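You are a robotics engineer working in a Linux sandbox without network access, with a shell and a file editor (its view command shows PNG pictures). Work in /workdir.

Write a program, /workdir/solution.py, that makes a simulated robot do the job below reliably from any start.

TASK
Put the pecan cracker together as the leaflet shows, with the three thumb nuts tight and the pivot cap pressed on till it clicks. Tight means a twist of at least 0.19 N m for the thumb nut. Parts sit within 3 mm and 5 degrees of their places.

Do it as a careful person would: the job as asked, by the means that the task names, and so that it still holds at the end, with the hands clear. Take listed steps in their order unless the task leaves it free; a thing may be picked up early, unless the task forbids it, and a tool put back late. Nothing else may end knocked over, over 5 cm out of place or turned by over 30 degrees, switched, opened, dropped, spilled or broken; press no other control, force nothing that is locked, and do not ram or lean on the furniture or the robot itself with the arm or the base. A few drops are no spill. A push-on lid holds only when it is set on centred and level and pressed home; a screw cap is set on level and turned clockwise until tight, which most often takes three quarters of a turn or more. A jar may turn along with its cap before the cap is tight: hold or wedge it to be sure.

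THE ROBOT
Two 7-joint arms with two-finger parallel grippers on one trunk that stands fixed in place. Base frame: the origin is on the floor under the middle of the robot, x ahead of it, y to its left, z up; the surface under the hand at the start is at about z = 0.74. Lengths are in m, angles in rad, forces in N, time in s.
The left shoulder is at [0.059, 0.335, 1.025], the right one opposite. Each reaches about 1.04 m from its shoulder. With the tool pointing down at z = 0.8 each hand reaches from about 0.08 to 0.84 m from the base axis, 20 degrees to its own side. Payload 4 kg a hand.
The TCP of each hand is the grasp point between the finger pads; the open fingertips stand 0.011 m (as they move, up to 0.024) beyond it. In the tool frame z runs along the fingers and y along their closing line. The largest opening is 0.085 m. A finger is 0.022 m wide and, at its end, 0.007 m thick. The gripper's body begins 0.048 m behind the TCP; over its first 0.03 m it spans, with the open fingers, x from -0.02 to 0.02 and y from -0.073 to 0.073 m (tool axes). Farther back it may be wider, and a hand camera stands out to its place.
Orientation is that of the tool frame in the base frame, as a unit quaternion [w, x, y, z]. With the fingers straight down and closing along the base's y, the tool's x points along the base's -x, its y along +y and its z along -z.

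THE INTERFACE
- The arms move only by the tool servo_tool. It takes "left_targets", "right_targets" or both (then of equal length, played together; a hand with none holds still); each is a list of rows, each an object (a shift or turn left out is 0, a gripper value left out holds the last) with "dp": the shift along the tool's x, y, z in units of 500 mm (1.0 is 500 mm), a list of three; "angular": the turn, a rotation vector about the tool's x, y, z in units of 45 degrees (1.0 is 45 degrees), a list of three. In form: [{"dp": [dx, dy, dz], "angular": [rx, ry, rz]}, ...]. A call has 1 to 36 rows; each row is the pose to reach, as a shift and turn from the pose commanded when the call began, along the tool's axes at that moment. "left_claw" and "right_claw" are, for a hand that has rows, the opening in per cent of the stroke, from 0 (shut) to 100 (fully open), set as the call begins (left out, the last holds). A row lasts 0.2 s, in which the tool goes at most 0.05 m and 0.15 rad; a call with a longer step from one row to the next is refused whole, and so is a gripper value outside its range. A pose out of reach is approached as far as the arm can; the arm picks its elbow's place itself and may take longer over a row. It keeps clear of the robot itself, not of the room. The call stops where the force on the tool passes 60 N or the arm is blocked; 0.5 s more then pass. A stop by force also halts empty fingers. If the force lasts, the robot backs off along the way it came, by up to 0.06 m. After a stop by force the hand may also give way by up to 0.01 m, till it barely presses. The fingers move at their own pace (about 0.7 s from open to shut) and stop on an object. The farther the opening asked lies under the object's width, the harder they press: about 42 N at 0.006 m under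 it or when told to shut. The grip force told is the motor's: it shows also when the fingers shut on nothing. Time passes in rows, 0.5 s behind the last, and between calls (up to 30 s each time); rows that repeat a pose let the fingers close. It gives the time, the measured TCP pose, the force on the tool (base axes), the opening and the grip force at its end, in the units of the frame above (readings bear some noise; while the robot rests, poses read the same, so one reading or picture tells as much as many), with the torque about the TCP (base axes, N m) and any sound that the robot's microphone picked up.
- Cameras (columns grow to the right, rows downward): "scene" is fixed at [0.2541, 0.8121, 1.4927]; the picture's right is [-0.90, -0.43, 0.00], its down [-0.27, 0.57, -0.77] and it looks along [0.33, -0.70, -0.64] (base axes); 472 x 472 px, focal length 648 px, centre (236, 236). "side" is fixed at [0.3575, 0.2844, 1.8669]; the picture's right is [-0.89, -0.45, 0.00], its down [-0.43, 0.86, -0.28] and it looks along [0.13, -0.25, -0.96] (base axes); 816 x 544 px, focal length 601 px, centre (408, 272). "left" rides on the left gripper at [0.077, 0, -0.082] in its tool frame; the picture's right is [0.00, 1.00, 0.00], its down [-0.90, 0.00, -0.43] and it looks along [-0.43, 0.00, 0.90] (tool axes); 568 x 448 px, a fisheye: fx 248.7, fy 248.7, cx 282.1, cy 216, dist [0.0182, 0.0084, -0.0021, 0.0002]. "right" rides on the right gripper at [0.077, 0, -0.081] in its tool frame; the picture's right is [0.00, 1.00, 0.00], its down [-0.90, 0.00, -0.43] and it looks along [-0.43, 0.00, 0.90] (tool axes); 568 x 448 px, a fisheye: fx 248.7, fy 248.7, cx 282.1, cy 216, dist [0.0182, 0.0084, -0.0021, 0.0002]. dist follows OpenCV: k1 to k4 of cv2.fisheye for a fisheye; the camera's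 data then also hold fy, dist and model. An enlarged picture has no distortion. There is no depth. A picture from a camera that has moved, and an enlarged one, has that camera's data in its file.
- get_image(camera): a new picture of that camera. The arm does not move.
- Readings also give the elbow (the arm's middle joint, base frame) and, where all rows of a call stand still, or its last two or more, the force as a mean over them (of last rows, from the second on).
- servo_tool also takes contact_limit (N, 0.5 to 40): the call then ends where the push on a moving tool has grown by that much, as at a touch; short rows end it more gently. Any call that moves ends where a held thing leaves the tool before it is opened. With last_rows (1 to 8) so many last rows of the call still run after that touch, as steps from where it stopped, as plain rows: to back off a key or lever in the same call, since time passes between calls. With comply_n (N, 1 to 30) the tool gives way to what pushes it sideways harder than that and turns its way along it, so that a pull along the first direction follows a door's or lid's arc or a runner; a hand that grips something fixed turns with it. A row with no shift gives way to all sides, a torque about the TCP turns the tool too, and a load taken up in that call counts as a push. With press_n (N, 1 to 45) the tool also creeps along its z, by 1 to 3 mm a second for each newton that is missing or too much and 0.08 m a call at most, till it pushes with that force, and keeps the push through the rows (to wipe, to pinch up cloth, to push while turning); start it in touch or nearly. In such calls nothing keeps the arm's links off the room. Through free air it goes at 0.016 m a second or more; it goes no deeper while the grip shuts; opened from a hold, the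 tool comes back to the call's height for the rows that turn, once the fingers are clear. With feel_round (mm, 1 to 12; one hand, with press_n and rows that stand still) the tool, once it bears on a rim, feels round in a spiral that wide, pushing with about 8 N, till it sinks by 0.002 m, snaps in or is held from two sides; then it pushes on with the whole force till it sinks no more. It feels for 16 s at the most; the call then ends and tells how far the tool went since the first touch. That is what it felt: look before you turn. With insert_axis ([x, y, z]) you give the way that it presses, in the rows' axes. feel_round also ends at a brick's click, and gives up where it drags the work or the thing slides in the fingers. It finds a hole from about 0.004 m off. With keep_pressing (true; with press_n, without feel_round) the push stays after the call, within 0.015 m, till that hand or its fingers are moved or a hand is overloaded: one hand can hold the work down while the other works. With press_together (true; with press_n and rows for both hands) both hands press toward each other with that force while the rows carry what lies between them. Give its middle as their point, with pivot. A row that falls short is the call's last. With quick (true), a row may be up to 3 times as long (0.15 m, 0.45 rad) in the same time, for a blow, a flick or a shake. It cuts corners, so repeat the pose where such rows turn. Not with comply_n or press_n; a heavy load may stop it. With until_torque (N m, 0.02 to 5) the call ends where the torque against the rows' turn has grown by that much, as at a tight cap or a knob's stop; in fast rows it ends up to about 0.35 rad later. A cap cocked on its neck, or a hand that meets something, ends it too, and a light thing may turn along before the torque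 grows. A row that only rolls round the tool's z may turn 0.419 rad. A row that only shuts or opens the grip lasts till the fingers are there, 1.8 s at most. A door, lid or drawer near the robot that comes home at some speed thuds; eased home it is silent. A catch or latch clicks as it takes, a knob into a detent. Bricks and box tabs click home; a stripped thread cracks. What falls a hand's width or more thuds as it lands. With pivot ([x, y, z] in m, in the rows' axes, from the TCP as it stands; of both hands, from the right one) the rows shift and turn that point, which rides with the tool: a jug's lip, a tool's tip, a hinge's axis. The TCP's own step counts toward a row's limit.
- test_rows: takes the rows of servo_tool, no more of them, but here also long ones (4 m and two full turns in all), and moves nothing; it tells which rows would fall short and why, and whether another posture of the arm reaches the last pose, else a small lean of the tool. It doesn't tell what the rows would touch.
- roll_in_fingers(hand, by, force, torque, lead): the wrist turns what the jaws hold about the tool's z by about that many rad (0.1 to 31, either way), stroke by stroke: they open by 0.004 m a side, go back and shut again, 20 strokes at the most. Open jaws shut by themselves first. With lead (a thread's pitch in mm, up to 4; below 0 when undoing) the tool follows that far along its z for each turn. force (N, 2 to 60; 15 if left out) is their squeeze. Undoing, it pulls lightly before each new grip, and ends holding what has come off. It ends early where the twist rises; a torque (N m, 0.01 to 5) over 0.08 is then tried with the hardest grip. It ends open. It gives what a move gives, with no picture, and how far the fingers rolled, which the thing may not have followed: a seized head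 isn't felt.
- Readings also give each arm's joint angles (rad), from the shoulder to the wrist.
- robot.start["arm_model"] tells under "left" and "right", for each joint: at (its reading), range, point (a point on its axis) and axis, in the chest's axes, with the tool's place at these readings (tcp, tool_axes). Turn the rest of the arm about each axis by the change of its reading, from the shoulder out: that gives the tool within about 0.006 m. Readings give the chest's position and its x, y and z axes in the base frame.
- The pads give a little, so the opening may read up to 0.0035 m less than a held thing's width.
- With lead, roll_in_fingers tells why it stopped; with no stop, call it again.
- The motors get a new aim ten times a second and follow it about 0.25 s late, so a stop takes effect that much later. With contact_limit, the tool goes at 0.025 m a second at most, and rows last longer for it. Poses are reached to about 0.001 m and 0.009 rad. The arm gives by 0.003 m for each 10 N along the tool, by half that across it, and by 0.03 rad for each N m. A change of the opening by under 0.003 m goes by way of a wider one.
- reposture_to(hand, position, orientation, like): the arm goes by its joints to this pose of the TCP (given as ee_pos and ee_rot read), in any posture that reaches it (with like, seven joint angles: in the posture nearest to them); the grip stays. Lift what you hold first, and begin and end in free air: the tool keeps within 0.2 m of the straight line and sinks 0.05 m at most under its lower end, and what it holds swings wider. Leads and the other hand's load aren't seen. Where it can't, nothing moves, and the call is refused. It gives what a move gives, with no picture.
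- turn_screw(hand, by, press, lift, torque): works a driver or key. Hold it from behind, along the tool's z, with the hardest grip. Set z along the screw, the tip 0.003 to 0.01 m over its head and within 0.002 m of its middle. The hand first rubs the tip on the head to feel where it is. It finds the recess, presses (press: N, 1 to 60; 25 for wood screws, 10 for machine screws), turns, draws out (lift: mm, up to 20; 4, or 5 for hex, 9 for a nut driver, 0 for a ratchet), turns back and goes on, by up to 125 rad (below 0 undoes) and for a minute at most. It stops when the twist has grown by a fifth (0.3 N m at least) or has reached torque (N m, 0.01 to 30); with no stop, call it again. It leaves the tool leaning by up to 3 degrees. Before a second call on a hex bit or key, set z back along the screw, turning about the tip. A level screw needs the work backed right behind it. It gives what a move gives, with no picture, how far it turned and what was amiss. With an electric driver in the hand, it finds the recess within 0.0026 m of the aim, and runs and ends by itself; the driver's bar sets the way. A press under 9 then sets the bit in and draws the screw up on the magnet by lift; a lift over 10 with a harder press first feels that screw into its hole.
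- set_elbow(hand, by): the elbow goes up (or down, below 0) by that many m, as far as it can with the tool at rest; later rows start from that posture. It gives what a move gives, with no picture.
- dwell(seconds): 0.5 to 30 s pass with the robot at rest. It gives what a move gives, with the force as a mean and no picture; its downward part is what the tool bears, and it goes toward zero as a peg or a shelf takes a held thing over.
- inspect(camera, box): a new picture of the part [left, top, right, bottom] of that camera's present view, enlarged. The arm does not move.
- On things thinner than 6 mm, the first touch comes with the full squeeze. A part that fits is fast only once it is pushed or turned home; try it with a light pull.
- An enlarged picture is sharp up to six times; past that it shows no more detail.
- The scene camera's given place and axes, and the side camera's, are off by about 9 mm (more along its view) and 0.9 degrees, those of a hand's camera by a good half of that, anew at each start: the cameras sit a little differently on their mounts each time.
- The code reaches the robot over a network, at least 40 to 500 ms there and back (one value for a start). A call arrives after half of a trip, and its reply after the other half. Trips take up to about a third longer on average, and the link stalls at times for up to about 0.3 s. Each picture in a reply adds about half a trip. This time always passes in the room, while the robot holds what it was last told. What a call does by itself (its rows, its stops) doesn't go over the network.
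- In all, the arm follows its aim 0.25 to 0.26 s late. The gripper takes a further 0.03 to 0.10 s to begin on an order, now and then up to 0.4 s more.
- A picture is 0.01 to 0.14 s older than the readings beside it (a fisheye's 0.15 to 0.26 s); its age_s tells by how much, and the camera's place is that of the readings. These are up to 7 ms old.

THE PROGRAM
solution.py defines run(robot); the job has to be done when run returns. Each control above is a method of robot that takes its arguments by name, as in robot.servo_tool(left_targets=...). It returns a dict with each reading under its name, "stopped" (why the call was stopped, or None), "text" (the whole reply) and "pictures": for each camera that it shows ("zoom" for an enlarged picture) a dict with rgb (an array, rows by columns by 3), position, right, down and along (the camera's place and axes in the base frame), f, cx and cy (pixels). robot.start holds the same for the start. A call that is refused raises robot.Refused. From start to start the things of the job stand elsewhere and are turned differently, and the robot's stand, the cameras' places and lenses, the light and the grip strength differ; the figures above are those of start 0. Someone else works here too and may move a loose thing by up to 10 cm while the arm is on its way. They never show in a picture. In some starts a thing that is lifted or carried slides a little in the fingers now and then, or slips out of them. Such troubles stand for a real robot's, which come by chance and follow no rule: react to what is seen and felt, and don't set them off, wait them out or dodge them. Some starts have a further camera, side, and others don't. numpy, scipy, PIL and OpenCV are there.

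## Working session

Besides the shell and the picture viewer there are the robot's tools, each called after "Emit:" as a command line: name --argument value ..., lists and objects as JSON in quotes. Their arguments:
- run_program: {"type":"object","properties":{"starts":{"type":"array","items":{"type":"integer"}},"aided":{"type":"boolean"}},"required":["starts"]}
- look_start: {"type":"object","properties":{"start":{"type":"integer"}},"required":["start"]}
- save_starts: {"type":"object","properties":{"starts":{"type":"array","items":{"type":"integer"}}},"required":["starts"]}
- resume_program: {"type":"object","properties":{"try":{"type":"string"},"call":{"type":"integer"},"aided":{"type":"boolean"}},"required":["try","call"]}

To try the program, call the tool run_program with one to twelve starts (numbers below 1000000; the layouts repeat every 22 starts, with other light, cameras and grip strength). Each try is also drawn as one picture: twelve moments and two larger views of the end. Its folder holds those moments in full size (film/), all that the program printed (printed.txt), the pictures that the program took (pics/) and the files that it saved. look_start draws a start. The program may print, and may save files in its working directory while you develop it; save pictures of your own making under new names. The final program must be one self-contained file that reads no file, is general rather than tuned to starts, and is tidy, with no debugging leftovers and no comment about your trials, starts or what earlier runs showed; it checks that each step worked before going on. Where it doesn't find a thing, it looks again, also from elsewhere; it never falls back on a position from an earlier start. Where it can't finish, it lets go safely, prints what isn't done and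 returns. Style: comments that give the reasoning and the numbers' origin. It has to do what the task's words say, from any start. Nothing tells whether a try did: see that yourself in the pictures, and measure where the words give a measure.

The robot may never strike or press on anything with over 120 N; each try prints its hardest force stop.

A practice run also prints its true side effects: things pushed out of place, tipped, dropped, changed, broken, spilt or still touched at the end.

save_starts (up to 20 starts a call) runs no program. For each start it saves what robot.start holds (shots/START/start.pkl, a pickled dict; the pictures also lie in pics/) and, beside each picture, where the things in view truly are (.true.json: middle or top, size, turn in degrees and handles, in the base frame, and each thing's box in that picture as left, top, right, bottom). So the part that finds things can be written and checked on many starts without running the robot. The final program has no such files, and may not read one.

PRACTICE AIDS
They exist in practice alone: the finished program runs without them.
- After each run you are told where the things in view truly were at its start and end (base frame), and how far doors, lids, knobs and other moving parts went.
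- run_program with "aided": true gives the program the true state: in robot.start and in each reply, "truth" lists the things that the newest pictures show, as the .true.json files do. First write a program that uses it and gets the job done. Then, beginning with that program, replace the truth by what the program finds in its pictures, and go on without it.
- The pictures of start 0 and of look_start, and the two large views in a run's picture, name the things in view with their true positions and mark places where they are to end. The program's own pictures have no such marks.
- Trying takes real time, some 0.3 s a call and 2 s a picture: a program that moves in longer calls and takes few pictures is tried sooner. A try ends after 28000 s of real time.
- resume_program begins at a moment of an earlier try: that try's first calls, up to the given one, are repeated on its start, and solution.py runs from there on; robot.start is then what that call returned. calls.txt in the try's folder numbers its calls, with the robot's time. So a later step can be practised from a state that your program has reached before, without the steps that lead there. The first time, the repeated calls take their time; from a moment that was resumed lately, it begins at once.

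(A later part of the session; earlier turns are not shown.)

```bash
cd /workdir; cat /tmp/bash_jobs.1000/6f47b60d6dae/rc 2>/dev/null; ps aux | grep t5 | head; echo; cat out/a.txt | head -60; echo; cat out/b.txt | head -30; ls src dev
```

```text
agent     2855  0.0  0.0   4320  2628 ?        S    20:30   0:00 grep t5

    [('leaflet', np.float64(0.72), np.float64(0.42), np.float64(0.19), 657, array([ 1.06, -0.01])), ('leaflet', np.float64(0.72), np.float64(0.44), np.float64(0.13), 620, array([0.92, 0.03])), ('leaflet', np.float64(0.72), np.float64(0.34), np.float64(0.14), 561, array([1.04, 0.01])), ('leaflet', np.float64(0.72), np.float64(0.21), np.float64(0.06), 745, array([0.69, 0.23])), ('leaflet', np.float64(0.72), np.float64(0.39), np.float64(0.16), 684, array([ 1.04, -0.08]))]
110 bed 0.88/0.25 leaflet:NONE lev 0.91/0.42 tra 0.65/0.57 bar 0.98/0.38 kee 0.91/0.22 ram 0.87/0.63 anv 0.87/0.43 gua 0.78/0.17 nut 0.78/0.49 nut 0.75/0.49 nut 0.97/0.49 cap 0.80/0.33 t=144
    [('leaflet', np.float64(0.7), np.float64(0.75), np.float64(0.23), 173, array([ 0.87, -0.68])), ('leaflet', np.float64(0.7), np.float64(0.26), np.float64(0.1), 782, array([0.91, 0.03])), ('leaflet', np.float64(0.7), np.float64(0.27), np.float64(0.11), 778, array([ 0.91, -0.01])), ('leaflet', np.float64(0.7), np.float64(0.3), np.float64(0.14), 613, array([ 1.05, -0.01])), ('leaflet', np.float64(0.7), np.float64(0.35), np.float64(0.15), 593, array([1.04, 0.06]))]
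Traceback (most recent call last):
  File "/workdir/dev/t5.py", line 11, in <module>
    e=min([difference(b[1],T) for kk,T in TR if kk==name],key=lambda d:norm(d[:2]))
ValueError: min() iterable argument is empty

    [('leaflet', np.float64(0.71), np.float64(0.5), np.float64(0.22), 683, array([ 0.95, -0.01])), ('leaflet', np.float64(0.71), np.float64(0.38), np.float64(0.17), 596, array([ 1.06, -0.1 ])), ('leaflet', np.float64(0.71), np.float64(0.39), np.float64(0.18), 644, array([ 0.98, -0.01])), ('leaflet', np.float64(0.71), np.float64(0.29), np.float64(0.09), 613, array([1.05, 0.04])), ('leaflet', np.float64(0.71), np.float64(0.17), np.float64(0.07), 525, array([0.93, 0.06]))]
121 bed 0.91/0.21 leaflet:NONE lev 0.80/0.34 tra 0.69/0.17 BAD[ 1. -0. -5.  0.] bar 0.88/0.39 kee 0.88/0.36 ram 0.79/0.52 anv 0.78/0.42 gua 0.86/0.31 nut 0.82/0.00 nut 0.77/0.00 nut 1.00/0.00 cap 0.73/0.42 t=118
    [('leaflet', np.float64(0.92), np.float64(0.62), np.float64(0.26), 655, array([ 0.94, -0.06])), ('leaflet', np.float64(0.92), np.float64(0.44), np.float64(0.13), 578, array([1.06, 0.06])), ('leaflet', np.float64(0.92), np.float64(0.16), np.float64(0.05), 721, array([0.89, 0.06])), ('leaflet', np.float64(0.92), np.float64(0.41), np.float64(0.12), 600, array([ 0.97, -0.06])), ('leaflet', np.float64(0.92), np.float64(0.18), np.float64(0.07), 786, array([0.87, 0.05]))]
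122 bed 0.87/0.26 leaflet:NONE lev 0.79/0.00 tra 0.79/0.44 bar 0.89/0.35 kee 0.81/0.45 ram 0.74/0.53 anv 0.84/0.23 gua 0.82/0.49 nut 0.77/0.19 nut 0.73/0.19 nut 0.69/0.19 cap 0.63/0.35 t=115
123 bed 0.90/0.38 leaf(1.23 -0.38 89) 0.57/0.30 lev 0.83/0.38 BAD[ 2. -3. -2. -1.] tra 0.82/0.21 BAD[ 0. -2. -4. -0.] bar 0.72/0.45 kee 0.86/0.43 ram 0.81/0.56 anv 0.67/0.42 gua 0.78/0.44 nut 0.77/0.30 nut 0.72/0.00 nut 0.71/0.00 cap 0.72/0.56 t=104
    [('leaflet', np.float64(0.86), np.float64(0.5), np.float64(0.15), 581, array([1.01, 0.26])), ('leaflet', np.float64(0.86), np.float64(0.55), np.float64(0.29), 599, array([0.91, 0.15])), ('leaflet', np.float64(0.86), np.float64(0.52), np.float64(0.23), 521, array([1.02, 0.15])), ('leaflet', np.float64(0.86), np.float64(0.28), np.float64(0.08), 511, array([0.9 , 0.37])), ('leaflet', np.float64(0.86), np.float64(0.32), np.float64(0.1), 411, array([1.02, 0.4 ]))]
124 bed 0.88/0.48 leaflet:NONE lev 0.88/0.34 tra 0.80/0.54 bar 0.93/0.28 kee 0.96/0.55 ram 0.85/0.62 anv 0.85/0.62 gua 0.84/0.40 nut 0.86/0.18 nut 0.81/0.18 nut 0.80/0.18 cap 0.75/0.41 BAD[-1.  3. -7.  0.] t=111
125 bed 0.89/0.30 leaf(1.04 0.15 91) 0.50/0.26 lev 0.87/0.00 tra 0.73/0.26 bar 0.80/0.32 kee 0.85/0.49 ram 0.87/0.30 anv 0.82/0.30 gua 0.82/0.51 nut 0.74/0.00 nut 0.99/0.00 nut 0.85/0.00 cap 0.52/0.18 t=117
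    [('leaflet', np.float64(0.7), np.float64(0.98), np.float64(0.29), 503, array([ 0.97, -0.16])), ('leaflet', np.float64(0.7), np.float64(0.65), np.float64(0.3), 519, array([ 0.98, -0.16])), ('leaflet', np.float64(0.7), np.float64(0.04), np.float64(0.01), 885, array([ 0.57, -0.08])), ('leaflet', np.float64(0.7), np.float64(0.5), np.float64(0.24), 648, array([ 0.96, -0.05])), ('leaflet', np.float64(0.7), np.float64(0.43), np.float64(0.22), 567, array([ 0.98, -0.23]))]
126 bed 0.77/0.34 leaflet:NONE lev 0.82/0.20 tra 0.85/0.40 bar 0.87/0.38 BAD[  0.  -0.   0. 180.] kee 0.88/0.48 ram 0.82/0.53 anv 0.68/0.49 gua 0.90/0.46 nut 0.83/0.30 nut 0.83/0.30 nut 0.81/0.30 cap 0.97/0.28 t=114
    [('leaflet', np.float64(0.78), np.float64(0.79), np.float64(0.24), 628, array([ 0.94, -0.1 ])), ('leaflet', np.float64(0.78), np.float64(0.35), np.float64(0.1), 573, array([ 1.04, -0.23])), ('leaflet', np.float64(0.78), np.float64(0.45), np.float64(0.18), 546, array([ 0.97, -0.1 ])), ('leaflet', np.float64(0.78), np.float64(0.47), np.float64(0.21), 598, array([ 1.05, -0.2 ])), ('leaflet', np.float64(0.78), np.float64(0.42), np.float64(0.12), 415, array([ 0.94, -0.33]))]
127 bed 0.91/0.32 leaflet:NONE lev 0.85/0.00 tra 0.79/0.28 BAD[-2. -0. -4.  0.] bar 0.79/0.00 kee 0.96/0.30 ram 0.71/0.53 anv 0.80/0.46 gua 0.88/0.37 nut 0.95/0.25 nut 0.80/0.25 nut 0.74/0.25 cap 0.61/0.43 t=107
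    [('leaflet', np.float64(0.74), np.float64(0.63), np.float64(0.28), 716, array([ 0.94, -0.  ])), ('leaflet', np.float64(0.74), np.float64(0.47), np.float64(0.14), 619, array([1.04, 0.06])), ('leaflet', np.float64(0.74), np.float64(0.44), np.float64(0.13), 607, array([ 1.05, -0.11])), ('leaflet', np.float64(0.74), np.float64(0.67), np.float64(0.2), 620, array([ 0.94, -0.  ])), ('leaflet', np.float64(0.74), np.float64(0.19), np.float64(0.09), 803, array([0.86, 0.01]))]
128 bed 0.88/0.39 leaflet:NONE lev 0.73/0.31 tra 0.70/0.27 bar 0.84/0.41 kee 0.79/0.33 ram 0.64/0.52 anv 0.78/0.50 gua 0.89/0.40 nut 0.87/0.00 nut 1.00/0.00 nut 0.98/0.00 cap 0.63/0.53 t=105
dev:
base0.py
em.py
exp1.py
geo.py
lay.py
mont.py
off.py
pk.py
reach.py
rect.py
run_a.py
run_s.py
sv.py
t1.py
t2.py
t3.py
t4.py
t5.py

src:
p1.py
p2.py
p3.py
```

```bash
cd /workdir; cat src/p1.py
```

```text
"""Assemble the pecan cracker: find the parts with the hand cameras, then fit them one by one."""
import functools
import itertools

import cv2
import numpy as np
from scipy.spatial.transform import Rotation

MM = 1e-3
DEG = np.pi / 180
TABLE = 0.74                       # height of the work surface, from the task's text
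UP = np.array([0.0, 0.0, 1.0])


class Trouble(Exception):
    """A step didn't work; the text says which."""


# ---------------------------------------------------------------- poses (4 x 4 matrices)

def frame(place=(0, 0, 0), turn=(0, 0, 0)):
    T = np.eye(4)
    T[:3, :3], T[:3, 3] = Rotation.from_rotvec(turn).as_matrix(), place
    return T


def flat(x, y, z, yaw=0.0):
    return frame((x, y, z), (0, 0, yaw))


def shifted(T, by):
    return frame(by) @ T


def apply(T, points):
    return np.asarray(points) @ T[:3, :3].T + T[:3, 3]


def rotvec(R):
    return Rotation.from_matrix(R[:3, :3]).as_rotvec()


def wrap(angle):
    return (angle + np.pi) % (2 * np.pi) - np.pi


def lean_and_yaw(R):
    """Split a rotation into a yaw and, after it, a lean (a level rotation vector)."""
    axis = np.cross(UP, R[:3, 2])
    size = np.linalg.norm(axis)
    lean = axis / size * np.arctan2(size, R[2, 2]) if size > 1e-9 else np.zeros(3)
    rest = frame(turn=-lean)[:3, :3] @ R[:3, :3]
    return lean, np.arctan2(rest[1, 0], rest[0, 0])


def nudged(T, step):
    """T shifted by step[:3] and turned about its own origin by step[3:], in base axes."""
    out = frame(turn=step[3:]) @ T
    out[:3, 3] = T[:3, 3] + step[:3]
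    return out


def difference(T, start):
    """The step that takes start to T, as nudged() takes it."""
    return np.r_[T[:3, 3] - start[:3, 3], rotvec(T[:3, :3] @ start[:3, :3].T)]


inv, norm = np.linalg.inv, np.linalg.norm
DOWN = np.diag([-1.0, 1.0, -1.0, 1.0])     # fingers down, the camera on the side of the base's -x


# ---------------------------------------------------------------- the arms

REACH = 0.722       # shoulder to wrist: the arm model gives 0.735 m stretched out, less a margin
WRIST = 0.309       # wrist centre to TCP, from the arm model
STROKE = 0.085


def fingertip(opening):
    """How far the fingertips stand beyond the TCP: an arc through the task's 11 mm (open) and 24 mm."""
    return np.interp(opening / MM, (0, 30, 47, 62, 77, 85), (24, 23.6, 21.5, 18.5, 14.2, 11)) * MM


class Arm:
    """One arm with its gripper and camera.

    servo_tool counts from the pose last commanded, which no reading tells: the joints move in steps
    of 0.1 degrees, so the tool stands up to a millimetre beside it. A Kalman filter over the readings
    therefore keeps track of the commanded pose, and moves are worked out from that.
    """
    NOISE = np.diag([0.5 * MM] * 3 + [0.004] * 3) ** 2

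    def __init__(self, robot, name):
        self.robot, self.name, self.side = robot, name, 1 if name == "left" else -1
        points = robot.start["arm_model"][name]["point"]
        self.shoulder = np.add(robot.start["chest position"], (*points[0][:2], points[1][2]))
        self.read(robot.start)
        self.aim, self.doubt = self.pose, self.NOISE
        self.lens = robot.start["pictures"][name]
        self.mounts = [inv(self.pose) @ camera_pose(self.lens)]
        self.fix = np.eye(4)       # from the camera's stated pose to its true one

    def read(self, reply):
        w, x, y, z = reply[self.name + "_ee_rot"]
        self.pose = frame(reply[self.name + "_ee_pos"], Rotation.from_quat((x, y, z, w)).as_rotvec())
        self.opening = reply[self.name + "_opening"]
        self.force = np.array(reply[self.name + "_force"])
        self.joints = reply[self.name + "_joint angles"]
        self.reply = reply

    @property
    def mount(self):
        """The camera's stated pose in the tool frame, averaged, since the tool's readings are noisy."""
        return nudged(self.mounts[0], np.mean([difference(m, self.mounts[0]) for m in self.mounts], axis=0))

    def stretch(self, T):
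        return norm(apply(T, (0, 0, -WRIST)) - self.shoulder)

    def winding(self, T):
        """The tool's heading against the arm's direction, in 0..2 pi; the last joint reads about pi less this."""
        out = apply(T, (0, 0, -WRIST)) - self.shoulder
        return self.side * (lean_and_yaw(T @ DOWN)[1] - np.arctan2(out[1], out[0])) % (2 * np.pi)

    def path(self, goals, step):
        """Rows from the commanded pose through the goals, turning the way that the last joint allows."""
        poses, here = [], self.aim
        wound = np.pi - self.joints[6]
        wound += wrap(self.winding(here) - wound)
        for goal in goals:
            # Near the last joint's stops the elbow swings to help: half a radian outward, hardly inward.
            ends = [w for w in self.winding(goal) + np.array([-2, 0, 2]) * np.pi if -0.5 < w < 2 * np.pi - 0.1
                    or abs(w - wound) < 0.2]
            end = min(ends, key=lambda w: abs(w - wound))
            (lean0, yaw0), (lean1, yaw1) = lean_and_yaw(here @ DOWN), lean_and_yaw(goal @ DOWN)
            turn = self.side * (end - wound)
            turn += wrap(yaw1 - yaw0 - turn)
            way = goal[:3, 3] - here[:3, 3]
            count = int(np.ceil(max(norm(way) / step, (abs(turn) + norm(lean1 - lean0)) / 0.14, 1e-6)))
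            for u in np.arange(1, count + 1) / count:
                poses.append(frame(here[:3, 3] + u * way, lean0 + u * (lean1 - lean0))
                             @ flat(0, 0, 0, yaw0 + u * turn) @ DOWN)
            here, wound = goal, end
        return poses

    def play(self, poses, opening=None, **options):
        """Send absolute poses as rows. Returns why the robot stopped early, or None."""
        if opening is not None:
            options[self.name + "_claw"] = float(np.clip(100 * opening / STROKE, 0, 100))
        for first in range(0, len(poses), 36):
            steps = [inv(self.aim) @ T for T in poses[first:first + 36]]
            rows = [{"dp": (s[:3, 3] / 0.5).tolist(), "angular": (rotvec(s) / (45 * DEG)).tolist()} for s in steps]
            self.read(self.robot.servo_tool(**{self.name + "_targets": rows}, **options))
            stopped = self.reply["stopped"] or ("out of reach" if "out of reach" in self.reply["text"] else None)
            if stopped or "press_n" in options:
                self.aim, self.doubt = self.pose, self.NOISE
            else:
                self.track(self.aim @ steps[-1])
            if stopped:
                return stopped
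        return None

    def track(self, aim):
        spread = np.eye(6)      # an error of the heading becomes one of place over the way gone
        spread[:3, 3:] = np.cross(np.eye(3), aim[:3, 3] - self.aim[:3, 3]).T
        self.aim, self.doubt = aim, spread @ self.doubt @ spread.T + self.NOISE / 100
        if norm(self.force) < 4:            # in contact the arm gives, and the reading misleads
            gain = self.doubt @ inv(self.doubt + self.NOISE)
            self.aim = nudged(aim, gain @ difference(self.pose, aim))
            self.doubt = self.doubt - gain @ self.doubt

    def move(self, *goals, step=0.04, rest=2, **options):
        """Go through the goals and rest there for some rows: a picture is a row older than its reading."""
        poses = self.path(goals, step)
        return self.play(poses + poses[-1:] * rest, **options)

    def grip(self, opening):
        self.play([self.aim] * 3, opening)

    def look(self, point, radius):
        """An enlarged picture of what lies within radius of a point."""
        x, y, z = apply(inv(self.pose @ self.mount @ self.fix), point)
        off = np.arctan2(np.hypot(x, y), z)
        centre = np.array([self.lens["cx"], self.lens["cy"]]) + self.lens["f"] * off * np.array([x, y]) / np.hypot(x, y)
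        size = np.array(self.lens["rgb"].shape[1::-1])
        half = np.clip(self.lens["f"] * np.arctan2(radius, norm((x, y, z))), 48, 170)    # 48 px: sixfold
        centre = np.clip(centre, half, size - half)
        reply = self.robot.inspect(camera=self.name, box=[int(v) for v in (*centre - half, *centre + half)])
        picture = reply["pictures"]["zoom"]
        self.mounts.append(inv(self.pose) @ camera_pose(picture))
        return View(picture, self)


def camera_pose(picture):
    T = np.eye(4)
    axes = np.array([picture["right"], picture["down"], picture["along"]]).T
    T[:3, :3], T[:3, 3] = Rotation.from_matrix(axes).as_matrix(), picture["position"]
    return T
```

```bash
cd /workdir; cat src/p2.py
```

```text
# ---------------------------------------------------------------- shapes (given in mm)

def ring(x, y, r):
    a = np.arange(24) * 15 * DEG
    return np.c_[x + r * np.cos(a), y + r * np.sin(a)]


def outline(x0, x1, y0, y1, r=0, r1=None):
    """A rectangle, counterclockwise; its corners have the radius r, or r1 at the x1 end."""
    y0, y1 = sorted((y0, y1))
    if not r:
        return np.array([(x1, y1), (x0, y1), (x0, y0), (x1, y0)], float)
    r1 = r1 or r
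    corners = (x1 - r1, y1 - r1, r1), (x0 + r, y1 - r, r), (x0 + r, y0 + r, r), (x1 - r1, y0 + r1, r1)
    return np.array([(x + q * np.cos(a), y + q * np.sin(a)) for k, (x, y, q) in enumerate(corners)
                     for a in (k + np.linspace(0, 1, 6)) * 90 * DEG])


def level(polygon, z):
    return np.c_[polygon, np.full(len(polygon), z)]


def prism(polygon, z0, z1):
    return np.array([level(polygon, z0), level(polygon, z1)])


def box(x0, x1, y0, y1, z0, z1, r=0, r1=None):
    return prism(outline(x0, x1, y0, y1, r, r1), z0, z1)


def lathe(x, y, *profile):
    return np.array([level(ring(x, y, r), z) for r, z in profile])


def lying(solid):
    """A solid laid down so that its height runs along x."""
    return solid[..., [2, 0, 1]]


def unit(v):
    return v / (norm(v, axis=-1, keepdims=True) + 1e-12)


class Shape:
    """Convex solids, each a stack of polygons, and marks (outlines drawn on them).

    It keeps their faces as planes, and points along their edges with the normals of the two faces there.
    """

    def __init__(self, solids, marks=(), step=1.5):
        self.solids, self.marks, self.planes = solids, marks, []
        edges = []      # start, end, the two normals, the solid's number
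        for k, s in enumerate(solids):
            after, corners = np.roll(s, -1, 1), s.shape[1]
            sides = unit(np.cross(after[1:] - s[:-1], s[1:] - after[:-1]))
            top = unit(np.cross(s[0], after[0]).sum(0))
            faces = np.concatenate([np.tile(-top, (1, corners, 1)), sides, np.tile(top, (1, corners, 1))])
            normals = np.vstack([*sides, -top, top])
            self.planes.append((normals, (normals * np.vstack([*s[:-1], s[0, 0], s[-1, 0]])).sum(1) * MM))
            for group in (s, after, faces[:-1], faces[1:]), (s[:-1], s[1:], np.roll(sides, 1, 1), sides):
                edges += [(*e, k) for e in zip(*(g.reshape(-1, 3) for g in group))]
        for mark in marks:
            face = unit(np.cross(mark, np.roll(mark, -1, 0)).sum(0))
            edges += [(a, b, face, 0 * face, -1) for a, b in zip(mark, np.roll(mark, -1, 0))]
        a, b, face1, face2, owner = (np.array(column) for column in zip(*edges))
        length = norm(b - a, axis=1)
        count = np.maximum(1, np.round(length / step)).astype(int)
        i = np.repeat(np.arange(len(a)), count)
        along = np.concatenate([(np.arange(n) + 0.5) / n for n in count])
        points = (a[i] + (b - a)[i] * along[:, None]) * MM
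        keep = np.ones(len(i), bool)
        for k, (normals, offsets) in enumerate(self.planes):      # no edge shows where two solids join
            keep &= ((points @ normals.T - offsets).max(1) > 0.1 * MM) | (owner[i] == k) | (owner[i] < 0)
        i, self.points = i[keep], points[keep]
        self.tangents, self.weights = unit(b - a)[i], (length / count)[i] / step
        self.face1, self.face2 = face1[i], face2[i]
        self.sharp = (self.face1 * self.face2).sum(1) < 0.85      # else a facet of a round surface
        self.middle = (self.points.min(0) + self.points.max(0)) / 2
        self.radius = norm(self.points - self.middle, axis=1).max()

    def facing(self, eye):
        """Of each edge point, how many of its two faces are turned to the eye; with one it is an outline."""
        return sum((eye @ n.T > (self.points * n).sum(1)).astype(int) for n in (self.face1, self.face2))

    def hides(self, eye, points, margin=-0.15 * MM):
        hidden = np.zeros(len(points), bool)
        for normals, offsets in self.planes:      # clip the line of sight against each solid
            a, b = points @ normals.T - offsets - margin, eye @ normals.T - offsets - margin
            t = a / np.where(a == b, 1, a - b)
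            hidden |= np.where(a > 0, np.where(b > 0, 2, t), 0).max(1) < np.where((a <= 0) & (b > 0), t, 1).min(1)
        return hidden

    def gap(self, points):
        """How far the nearest of the points lies outside (near corners somewhat less)."""
        return min((points @ normals.T - offsets).max(1).min() for normals, offsets in self.planes)


# All sizes below were measured in enlarged pictures of the parts, taken from several sides.

def bed_shape():
    """Origin under the middle of the slab, x toward the lever; the ram's line is y = 12."""
    slab = [level(outline(c - 144.8, 144.8 - c, c - 55.7, 55.7 - c, 11.8 - c), z)
            for c, z in ((1.4, 2.4), (0, 3.8), (0, 12.4), (1.4, 13.8))]
    solids = [np.array(slab), box(-140.9, -129.1, -9.75, 33.75, 13.8, 31.2),
              lathe(-113, 12, (3, 14), (3, 51.45), (2, 53)), lathe(84, -18, (5, 13.8), (5, 41.3), (3.7, 43.3))]
    for s in 1, -1:
        solids += [box(x0, x1, 12 + s * y0, 12 + s * y1, 13.8, top) for x0, x1, y0, y1, top in (
            (-25.65, 5.8, 10.8, 37.65, 33.9), (-129.1, -100.4, 15.8, 21.75, 21.4), (-88.3, -31.8, 23.8, 27.8, 20.5),
            (-92.2, -88.3, 16.3, 27.8, 20.5), (-31.8, -26.5, 16.3, 27.8, 20.5))]
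        solids += [lathe(-10, 12 + s * 28, (3, 33.9), (3, 56.1), (2, 57.65)),
                   lathe(128.9, -18 + s * 19.5, (3.7, 13.8), (3.7, 23.4), (2.2, 25.4))]
    return Shape(solids, [level(outline(-129.25, -38.85, -49.2, -32.85), 14.3)])


def pin(x, y):
    return lathe(x, y, (4, 19.5), (4, 36.7), (1.85, 40))


def hole(x, r, z):
    return level(ring(x, 0, r), z)


@functools.cache
def hand_shape(opening, whole=True):
    """The gripper at an opening (whole mm) in the tool frame; else its fingers alone, as its camera sees them."""
    tip, half = fingertip(opening * MM) / MM, opening / 2
    solids = [box(-20, 20, -half - 31, half + 31, -78, -48)]
    for s in 1, -1:
        solids += [box(-11, 11, s * half, s * (half + 7), tip - 37.5, tip),
                   np.array([level(outline(-11, 11, s * half, s * (half + out)), z)
                             for out, z in ((31, -48), (14, tip - 12))])]
    if whole:
        solids += [box(-40, 40, -40, 40, -300, -78), box(40, 100, -45, 45, -120, -72)]
    return Shape(solids, step=3)


BED = bed_shape()
ANVIL = Shape([box(-14.9, 14.9, -14.9, 14.9, 0, 25.6, 1.4), lying(lathe(0, 9.8, (9, 14.9), (9, 27)))], [hole(0, 3.8, 25.6)])
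RAM = Shape([box(-60, 8, -9.7, 9.7, 0, 19.5), lying(lathe(0, 9.5, (8.9, -72), (8.9, -60))), pin(0, 0)])
KEEPER = Shape([box(-37.9, 37.9, -13.9, 13.9, 0, 9.3, 3)], [hole(-28, 3.7, 9.9), hole(28, 3.7, 9.9)])
BAR = Shape([box(-39.8, 39.8, -9.35, 9.35, 0, 9.4, 4.5, 9.3)], [hole(-30, 4.6, 9.9), hole(30, 4.6, 9.9)])
GUARD = Shape([lying(prism(np.array([(22.9, 0), (22.9, 32.7), (15.6, 39.7), (-15.6, 39.7), (-22.9, 32.7), (-22.9, 0)]),
                           -27.3, 27.3))])
NUT = Shape([lathe(0, 0, (12.7, 5), (12.7, 15)), lathe(0, 0, (7, 0), (7, 5))], [hole(0, 3.2, 15)])
CAP = Shape([lathe(0, 0, (10, 0), (10, 12), (8, 16))])
LEVER = Shape([lathe(0, 0, (12.9, 0), (12.9, 19.6)), box(-8.8, 8.8, -8.8, 38.8, 0, 19.6, 8.7), pin(0, 30),
               box(0, 84.2, -5.8, 5.8, 2, 15),
               lying(lathe(0, 11, (8, 84.2), (9.4, 90), (9.4, 140), (8, 151), (3, 156)))], [hole(0, 5.5, 19.9)])
TRAY = Shape([box(-95, 95, -50, 50, 0, 10, 10)])
LEAFLET = Shape([lying(prism(np.array([(0, 2), (193, 2), (150, 265)]), -210, 210))], step=3)


# ---------------------------------------------------------------- seeing

class View:
    """One enlarged (so undistorted) picture from a hand camera."""

    def __init__(self, picture, arm):
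        self.arm, self.stated, self.f = arm, camera_pose(picture), picture["f"]
        self.centre = np.array([picture["cx"], picture["cy"]]) - 0.5
        self.tool, self.hand = self.stated @ inv(arm.mount), hand_shape(round(arm.opening / MM), False)
        # Logarithms make an edge as strong in shade as in light; the offset keeps the grain of black down.
        r, g, b = np.log(cv2.GaussianBlur(picture["rgb"].astype(np.float32), (0, 0), 0.8) + 25).transpose(2, 0, 1)
        self.image = np.dstack([(r + g + b) / 3, 2 * (r - g), b - (r + g) / 2])
        light = self.image[..., 0]
        low, high = np.percentile(light, (65, 90))
        self.image -= np.median(self.image[(light >= low) & (light <= high)], axis=0)     # the table becomes 0, 0, 0
        self.plans = {}

    @property
    def pose(self):
        return self.stated @ self.arm.fix

    def project(self, points):
        local = apply(inv(self.pose), points)
        return self.f * local[..., :2] / np.maximum(local[..., 2:], MM) + self.centre

    def sees(self, points, things=()):
        """Which points are in the picture, and hidden neither by the hand nor by things (shape, pose)."""
        pixels = self.project(points)
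        seen = ((pixels > 4) & (pixels < np.array(self.image.shape[1::-1]) - 5)).all(1)
        for shape, T, margin in [(self.hand, self.tool, 1.5 * MM)] + [(*thing, 0.2 * MM) for thing in things]:
            back = inv(T)
            seen[seen] = ~shape.hides(apply(back, self.pose[:3, 3]), apply(back, points[seen]), margin)
        return seen

    def sample(self, pixels):
        pixels = pixels.astype(np.float32)
        return cv2.remap(self.image, pixels[..., 0], pixels[..., 1], cv2.INTER_LINEAR, borderMode=cv2.BORDER_REPLICATE)

    def edges(self, shape, T, things, reach):
        """Look for the shape's visible edges within reach of where they should be.

        Returns a dict of arrays: the points, each edge's normal in the picture and how far along it
        (pixels) and how strong the edge found is.
        """
        eye = apply(inv(T), self.pose[:3, 3])
        facing = shape.facing(eye)
        i = np.flatnonzero((facing == 1) | (facing == 2) & shape.sharp)
        i = i[self.sees(apply(T, shape.points[i]), things)]
        i = i[~shape.hides(eye, shape.points[i])]
        if len(i) < 6:
            return None
        points = apply(T, shape.points[i])
        pixels = self.project(points)
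        along = unit(self.project(points + shape.tangents[i] @ T[:3, :3].T * 0.1 * MM) - pixels)
        across = along[:, ::-1] * (-1, 1)
        scale = self.f / apply(inv(self.pose), points)[:, 2]        # pixels a metre
        span = max(2.0, reach * np.median(scale))
        steps = np.arange(-int(span) - 3, int(span) + 4)
        profile = np.mean([self.sample((pixels + k * along)[:, None] + across[:, None] * steps[:, None])
                           for k in (-1.5, 0, 1.5)], axis=0)
        slope = norm(profile[:, 2:] - profile[:, :-2], axis=2) / 2
        before, here, after, steps = slope[:, :-2], slope[:, 1:-1], slope[:, 2:], steps[2:-2]
        merit = (here >= before) * (here > after) * np.sqrt(here) * np.exp(-0.5 * (steps / (0.6 * span)) ** 2)
        best = np.arange(len(i)), merit.argmax(1)
        before, here, after = before[best], here[best], after[best]
        between = np.clip(0.5 * (before - after) / np.minimum(before - 2 * here + after, -1e-9), -0.5, 0.5)
        return dict(points=points, across=across, scale=scale, off=steps[best[1]] + between, weight=shape.weights[i],
                    strength=here * (merit[best] > 0), rim=facing[i] == 1)

    def plan(self, cell):
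        """The picture redrawn on the table's plane: its first cell's place, colours, validity and edges by direction."""
        key = cell, self.arm.fix.tobytes()
        if key not in self.plans:
            corners = np.array([(0, 0), (0, 1), (1, 0), (1, 1)]) * self.image.shape[1::-1]
            rays = np.c_[(corners - self.centre) / self.f, np.ones(4)] @ self.pose[:3, :3].T
            ground = self.pose[:2, 3] + rays[:, :2] * (self.pose[2, 3] - TABLE) / np.maximum(-rays[:, 2:], 0.3)
            low, high = np.maximum(ground.min(0), WORKTOP[0]), np.minimum(ground.max(0), WORKTOP[1])
            x, y = np.meshgrid(*(np.arange(a, max(b, a + 0.02), cell / 2) for a, b in zip(low, high)), indexing="ij")
            points = np.dstack([x, y, np.full(x.shape, TABLE)])
            size = y.shape[1] // 2, y.shape[0] // 2
            fine = self.sample(self.project(points[:2 * size[1], :2 * size[0]]))
            colours = cv2.resize(fine, size, interpolation=cv2.INTER_AREA)
            rough = points[::6, ::6]
            valid = self.sees(rough.reshape(-1, 3)).reshape(rough.shape[:2]).astype(np.uint8)
            valid = cv2.erode(np.kron(valid, np.ones((3, 3), np.uint8)), np.ones((3, 3)))[:size[1], :size[0]]
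            gx, gy = (cv2.Sobel(colours, cv2.CV_32F, *d) / 8 for d in ((0, 1), (1, 0)))
            twice = ((gx + 1j * gy) ** 2).sum(2)       # squared, so that an edge's two senses add up
            strength = np.sqrt(np.abs(twice))
            strength = strength ** 2 / (strength ** 2 + 0.03 ** 2) * valid
            ways = [strength * np.cos(np.angle(twice) - k * np.pi / 6).clip(0) ** 4 for k in range(12)]
            ways = np.array([cv2.dilate(w.astype(np.float32), np.ones((2, 2))) for w in ways] + [valid], np.float32)
            self.plans[key] = low + cell / 4, colours, ways
        return self.plans[key]


WORKTOP = np.array([(0.22, -0.68), (1.10, 0.68)])      # the part of the table that either hand can get at


def fit(shape, T, views, doubt, reaches, things=(), axes=np.eye(3), calibrate=False):
    """Move a shape until its edges lie on those in the views.

    doubt is how far T may be off (mm along, then degrees about the axes); reaches are the ever narrower
    search widths (mm). With calibrate, the cameras' mounts are corrected along with it. Returns the pose,
    the share of the outline that was found where it should be, and the length of outline seen.
    """
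    start, arms = T, list({view.arm: 0 for view in views}) if calibrate else []
    turn = np.kron(np.eye(2), axes)
    prior = np.diag(np.r_[np.zeros(6), np.tile([1 / 0.008] * 3 + [1 / DEG] * 3, len(arms))] ** 2)
    prior[:6, :6] = turn @ np.diag((np.multiply(doubt, [MM] * 3 + [DEG] * 3)) ** -2.0) @ turn.T
    for reach in np.multiply(reaches, MM):
        rows, found = [], []
        for view in views:
            e = view.edges(shape, T, things, reach)
            if e is None:
                continue
            local = apply(inv(view.pose), e["points"])
            slope = np.c_[e["across"], -(e["across"] * local[:, :2]).sum(1) / local[:, 2]]
            base = slope @ view.pose[:3, :3].T
            row = np.zeros((len(local), len(prior)))
            row[:, :6] = np.c_[base, np.cross(e["points"] - T[:3, 3], base)]
            if calibrate:
                k = 6 + 6 * arms.index(view.arm)
                row[:, k:k + 6] = -np.c_[slope, np.cross(local, slope)]
            rows.append(row)
            found.append(e)
        if not rows:
            return T, 0.0, 0.0
        J, e = np.vstack(rows), {key: np.concatenate([f[key] for f in found]) for key in found[0]}
        off, blur = e["off"] / e["scale"], np.maximum(0.2 * MM, 0.5 / e["scale"])
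        gone = np.concatenate([difference(T, start)] + [difference(arm.fix, np.eye(4)) for arm in arms])
        step = np.zeros(len(prior))
        for _ in range(6):
            width = np.maximum(blur, reach / 4)
            w = e["weight"] * np.minimum(e["strength"] / 0.05, 1) ** 2 / (1 + ((off - J @ step) / width) ** 2)
            w /= (3 * blur) ** 2       # neighbouring points err alike, so each counts for little
            step = np.linalg.solve(J.T @ (J * w[:, None]) + prior, J.T @ (w * off) - prior @ gone)
        T = nudged(T, step[:6])
        for k, arm in enumerate(arms, 1):
            arm.fix = arm.fix @ frame(step[6 * k:6 * k + 3], step[6 * k + 3:6 * k + 6])
    good = np.minimum(e["strength"] / 0.02, 1) ** 2 / (1 + ((off - J @ step) / (2.5 * blur)) ** 4)
    weight = e["weight"] * e["rim"]
    return T, (good * weight).sum() / (weight.sum() + 1e-9), weight.sum()
```

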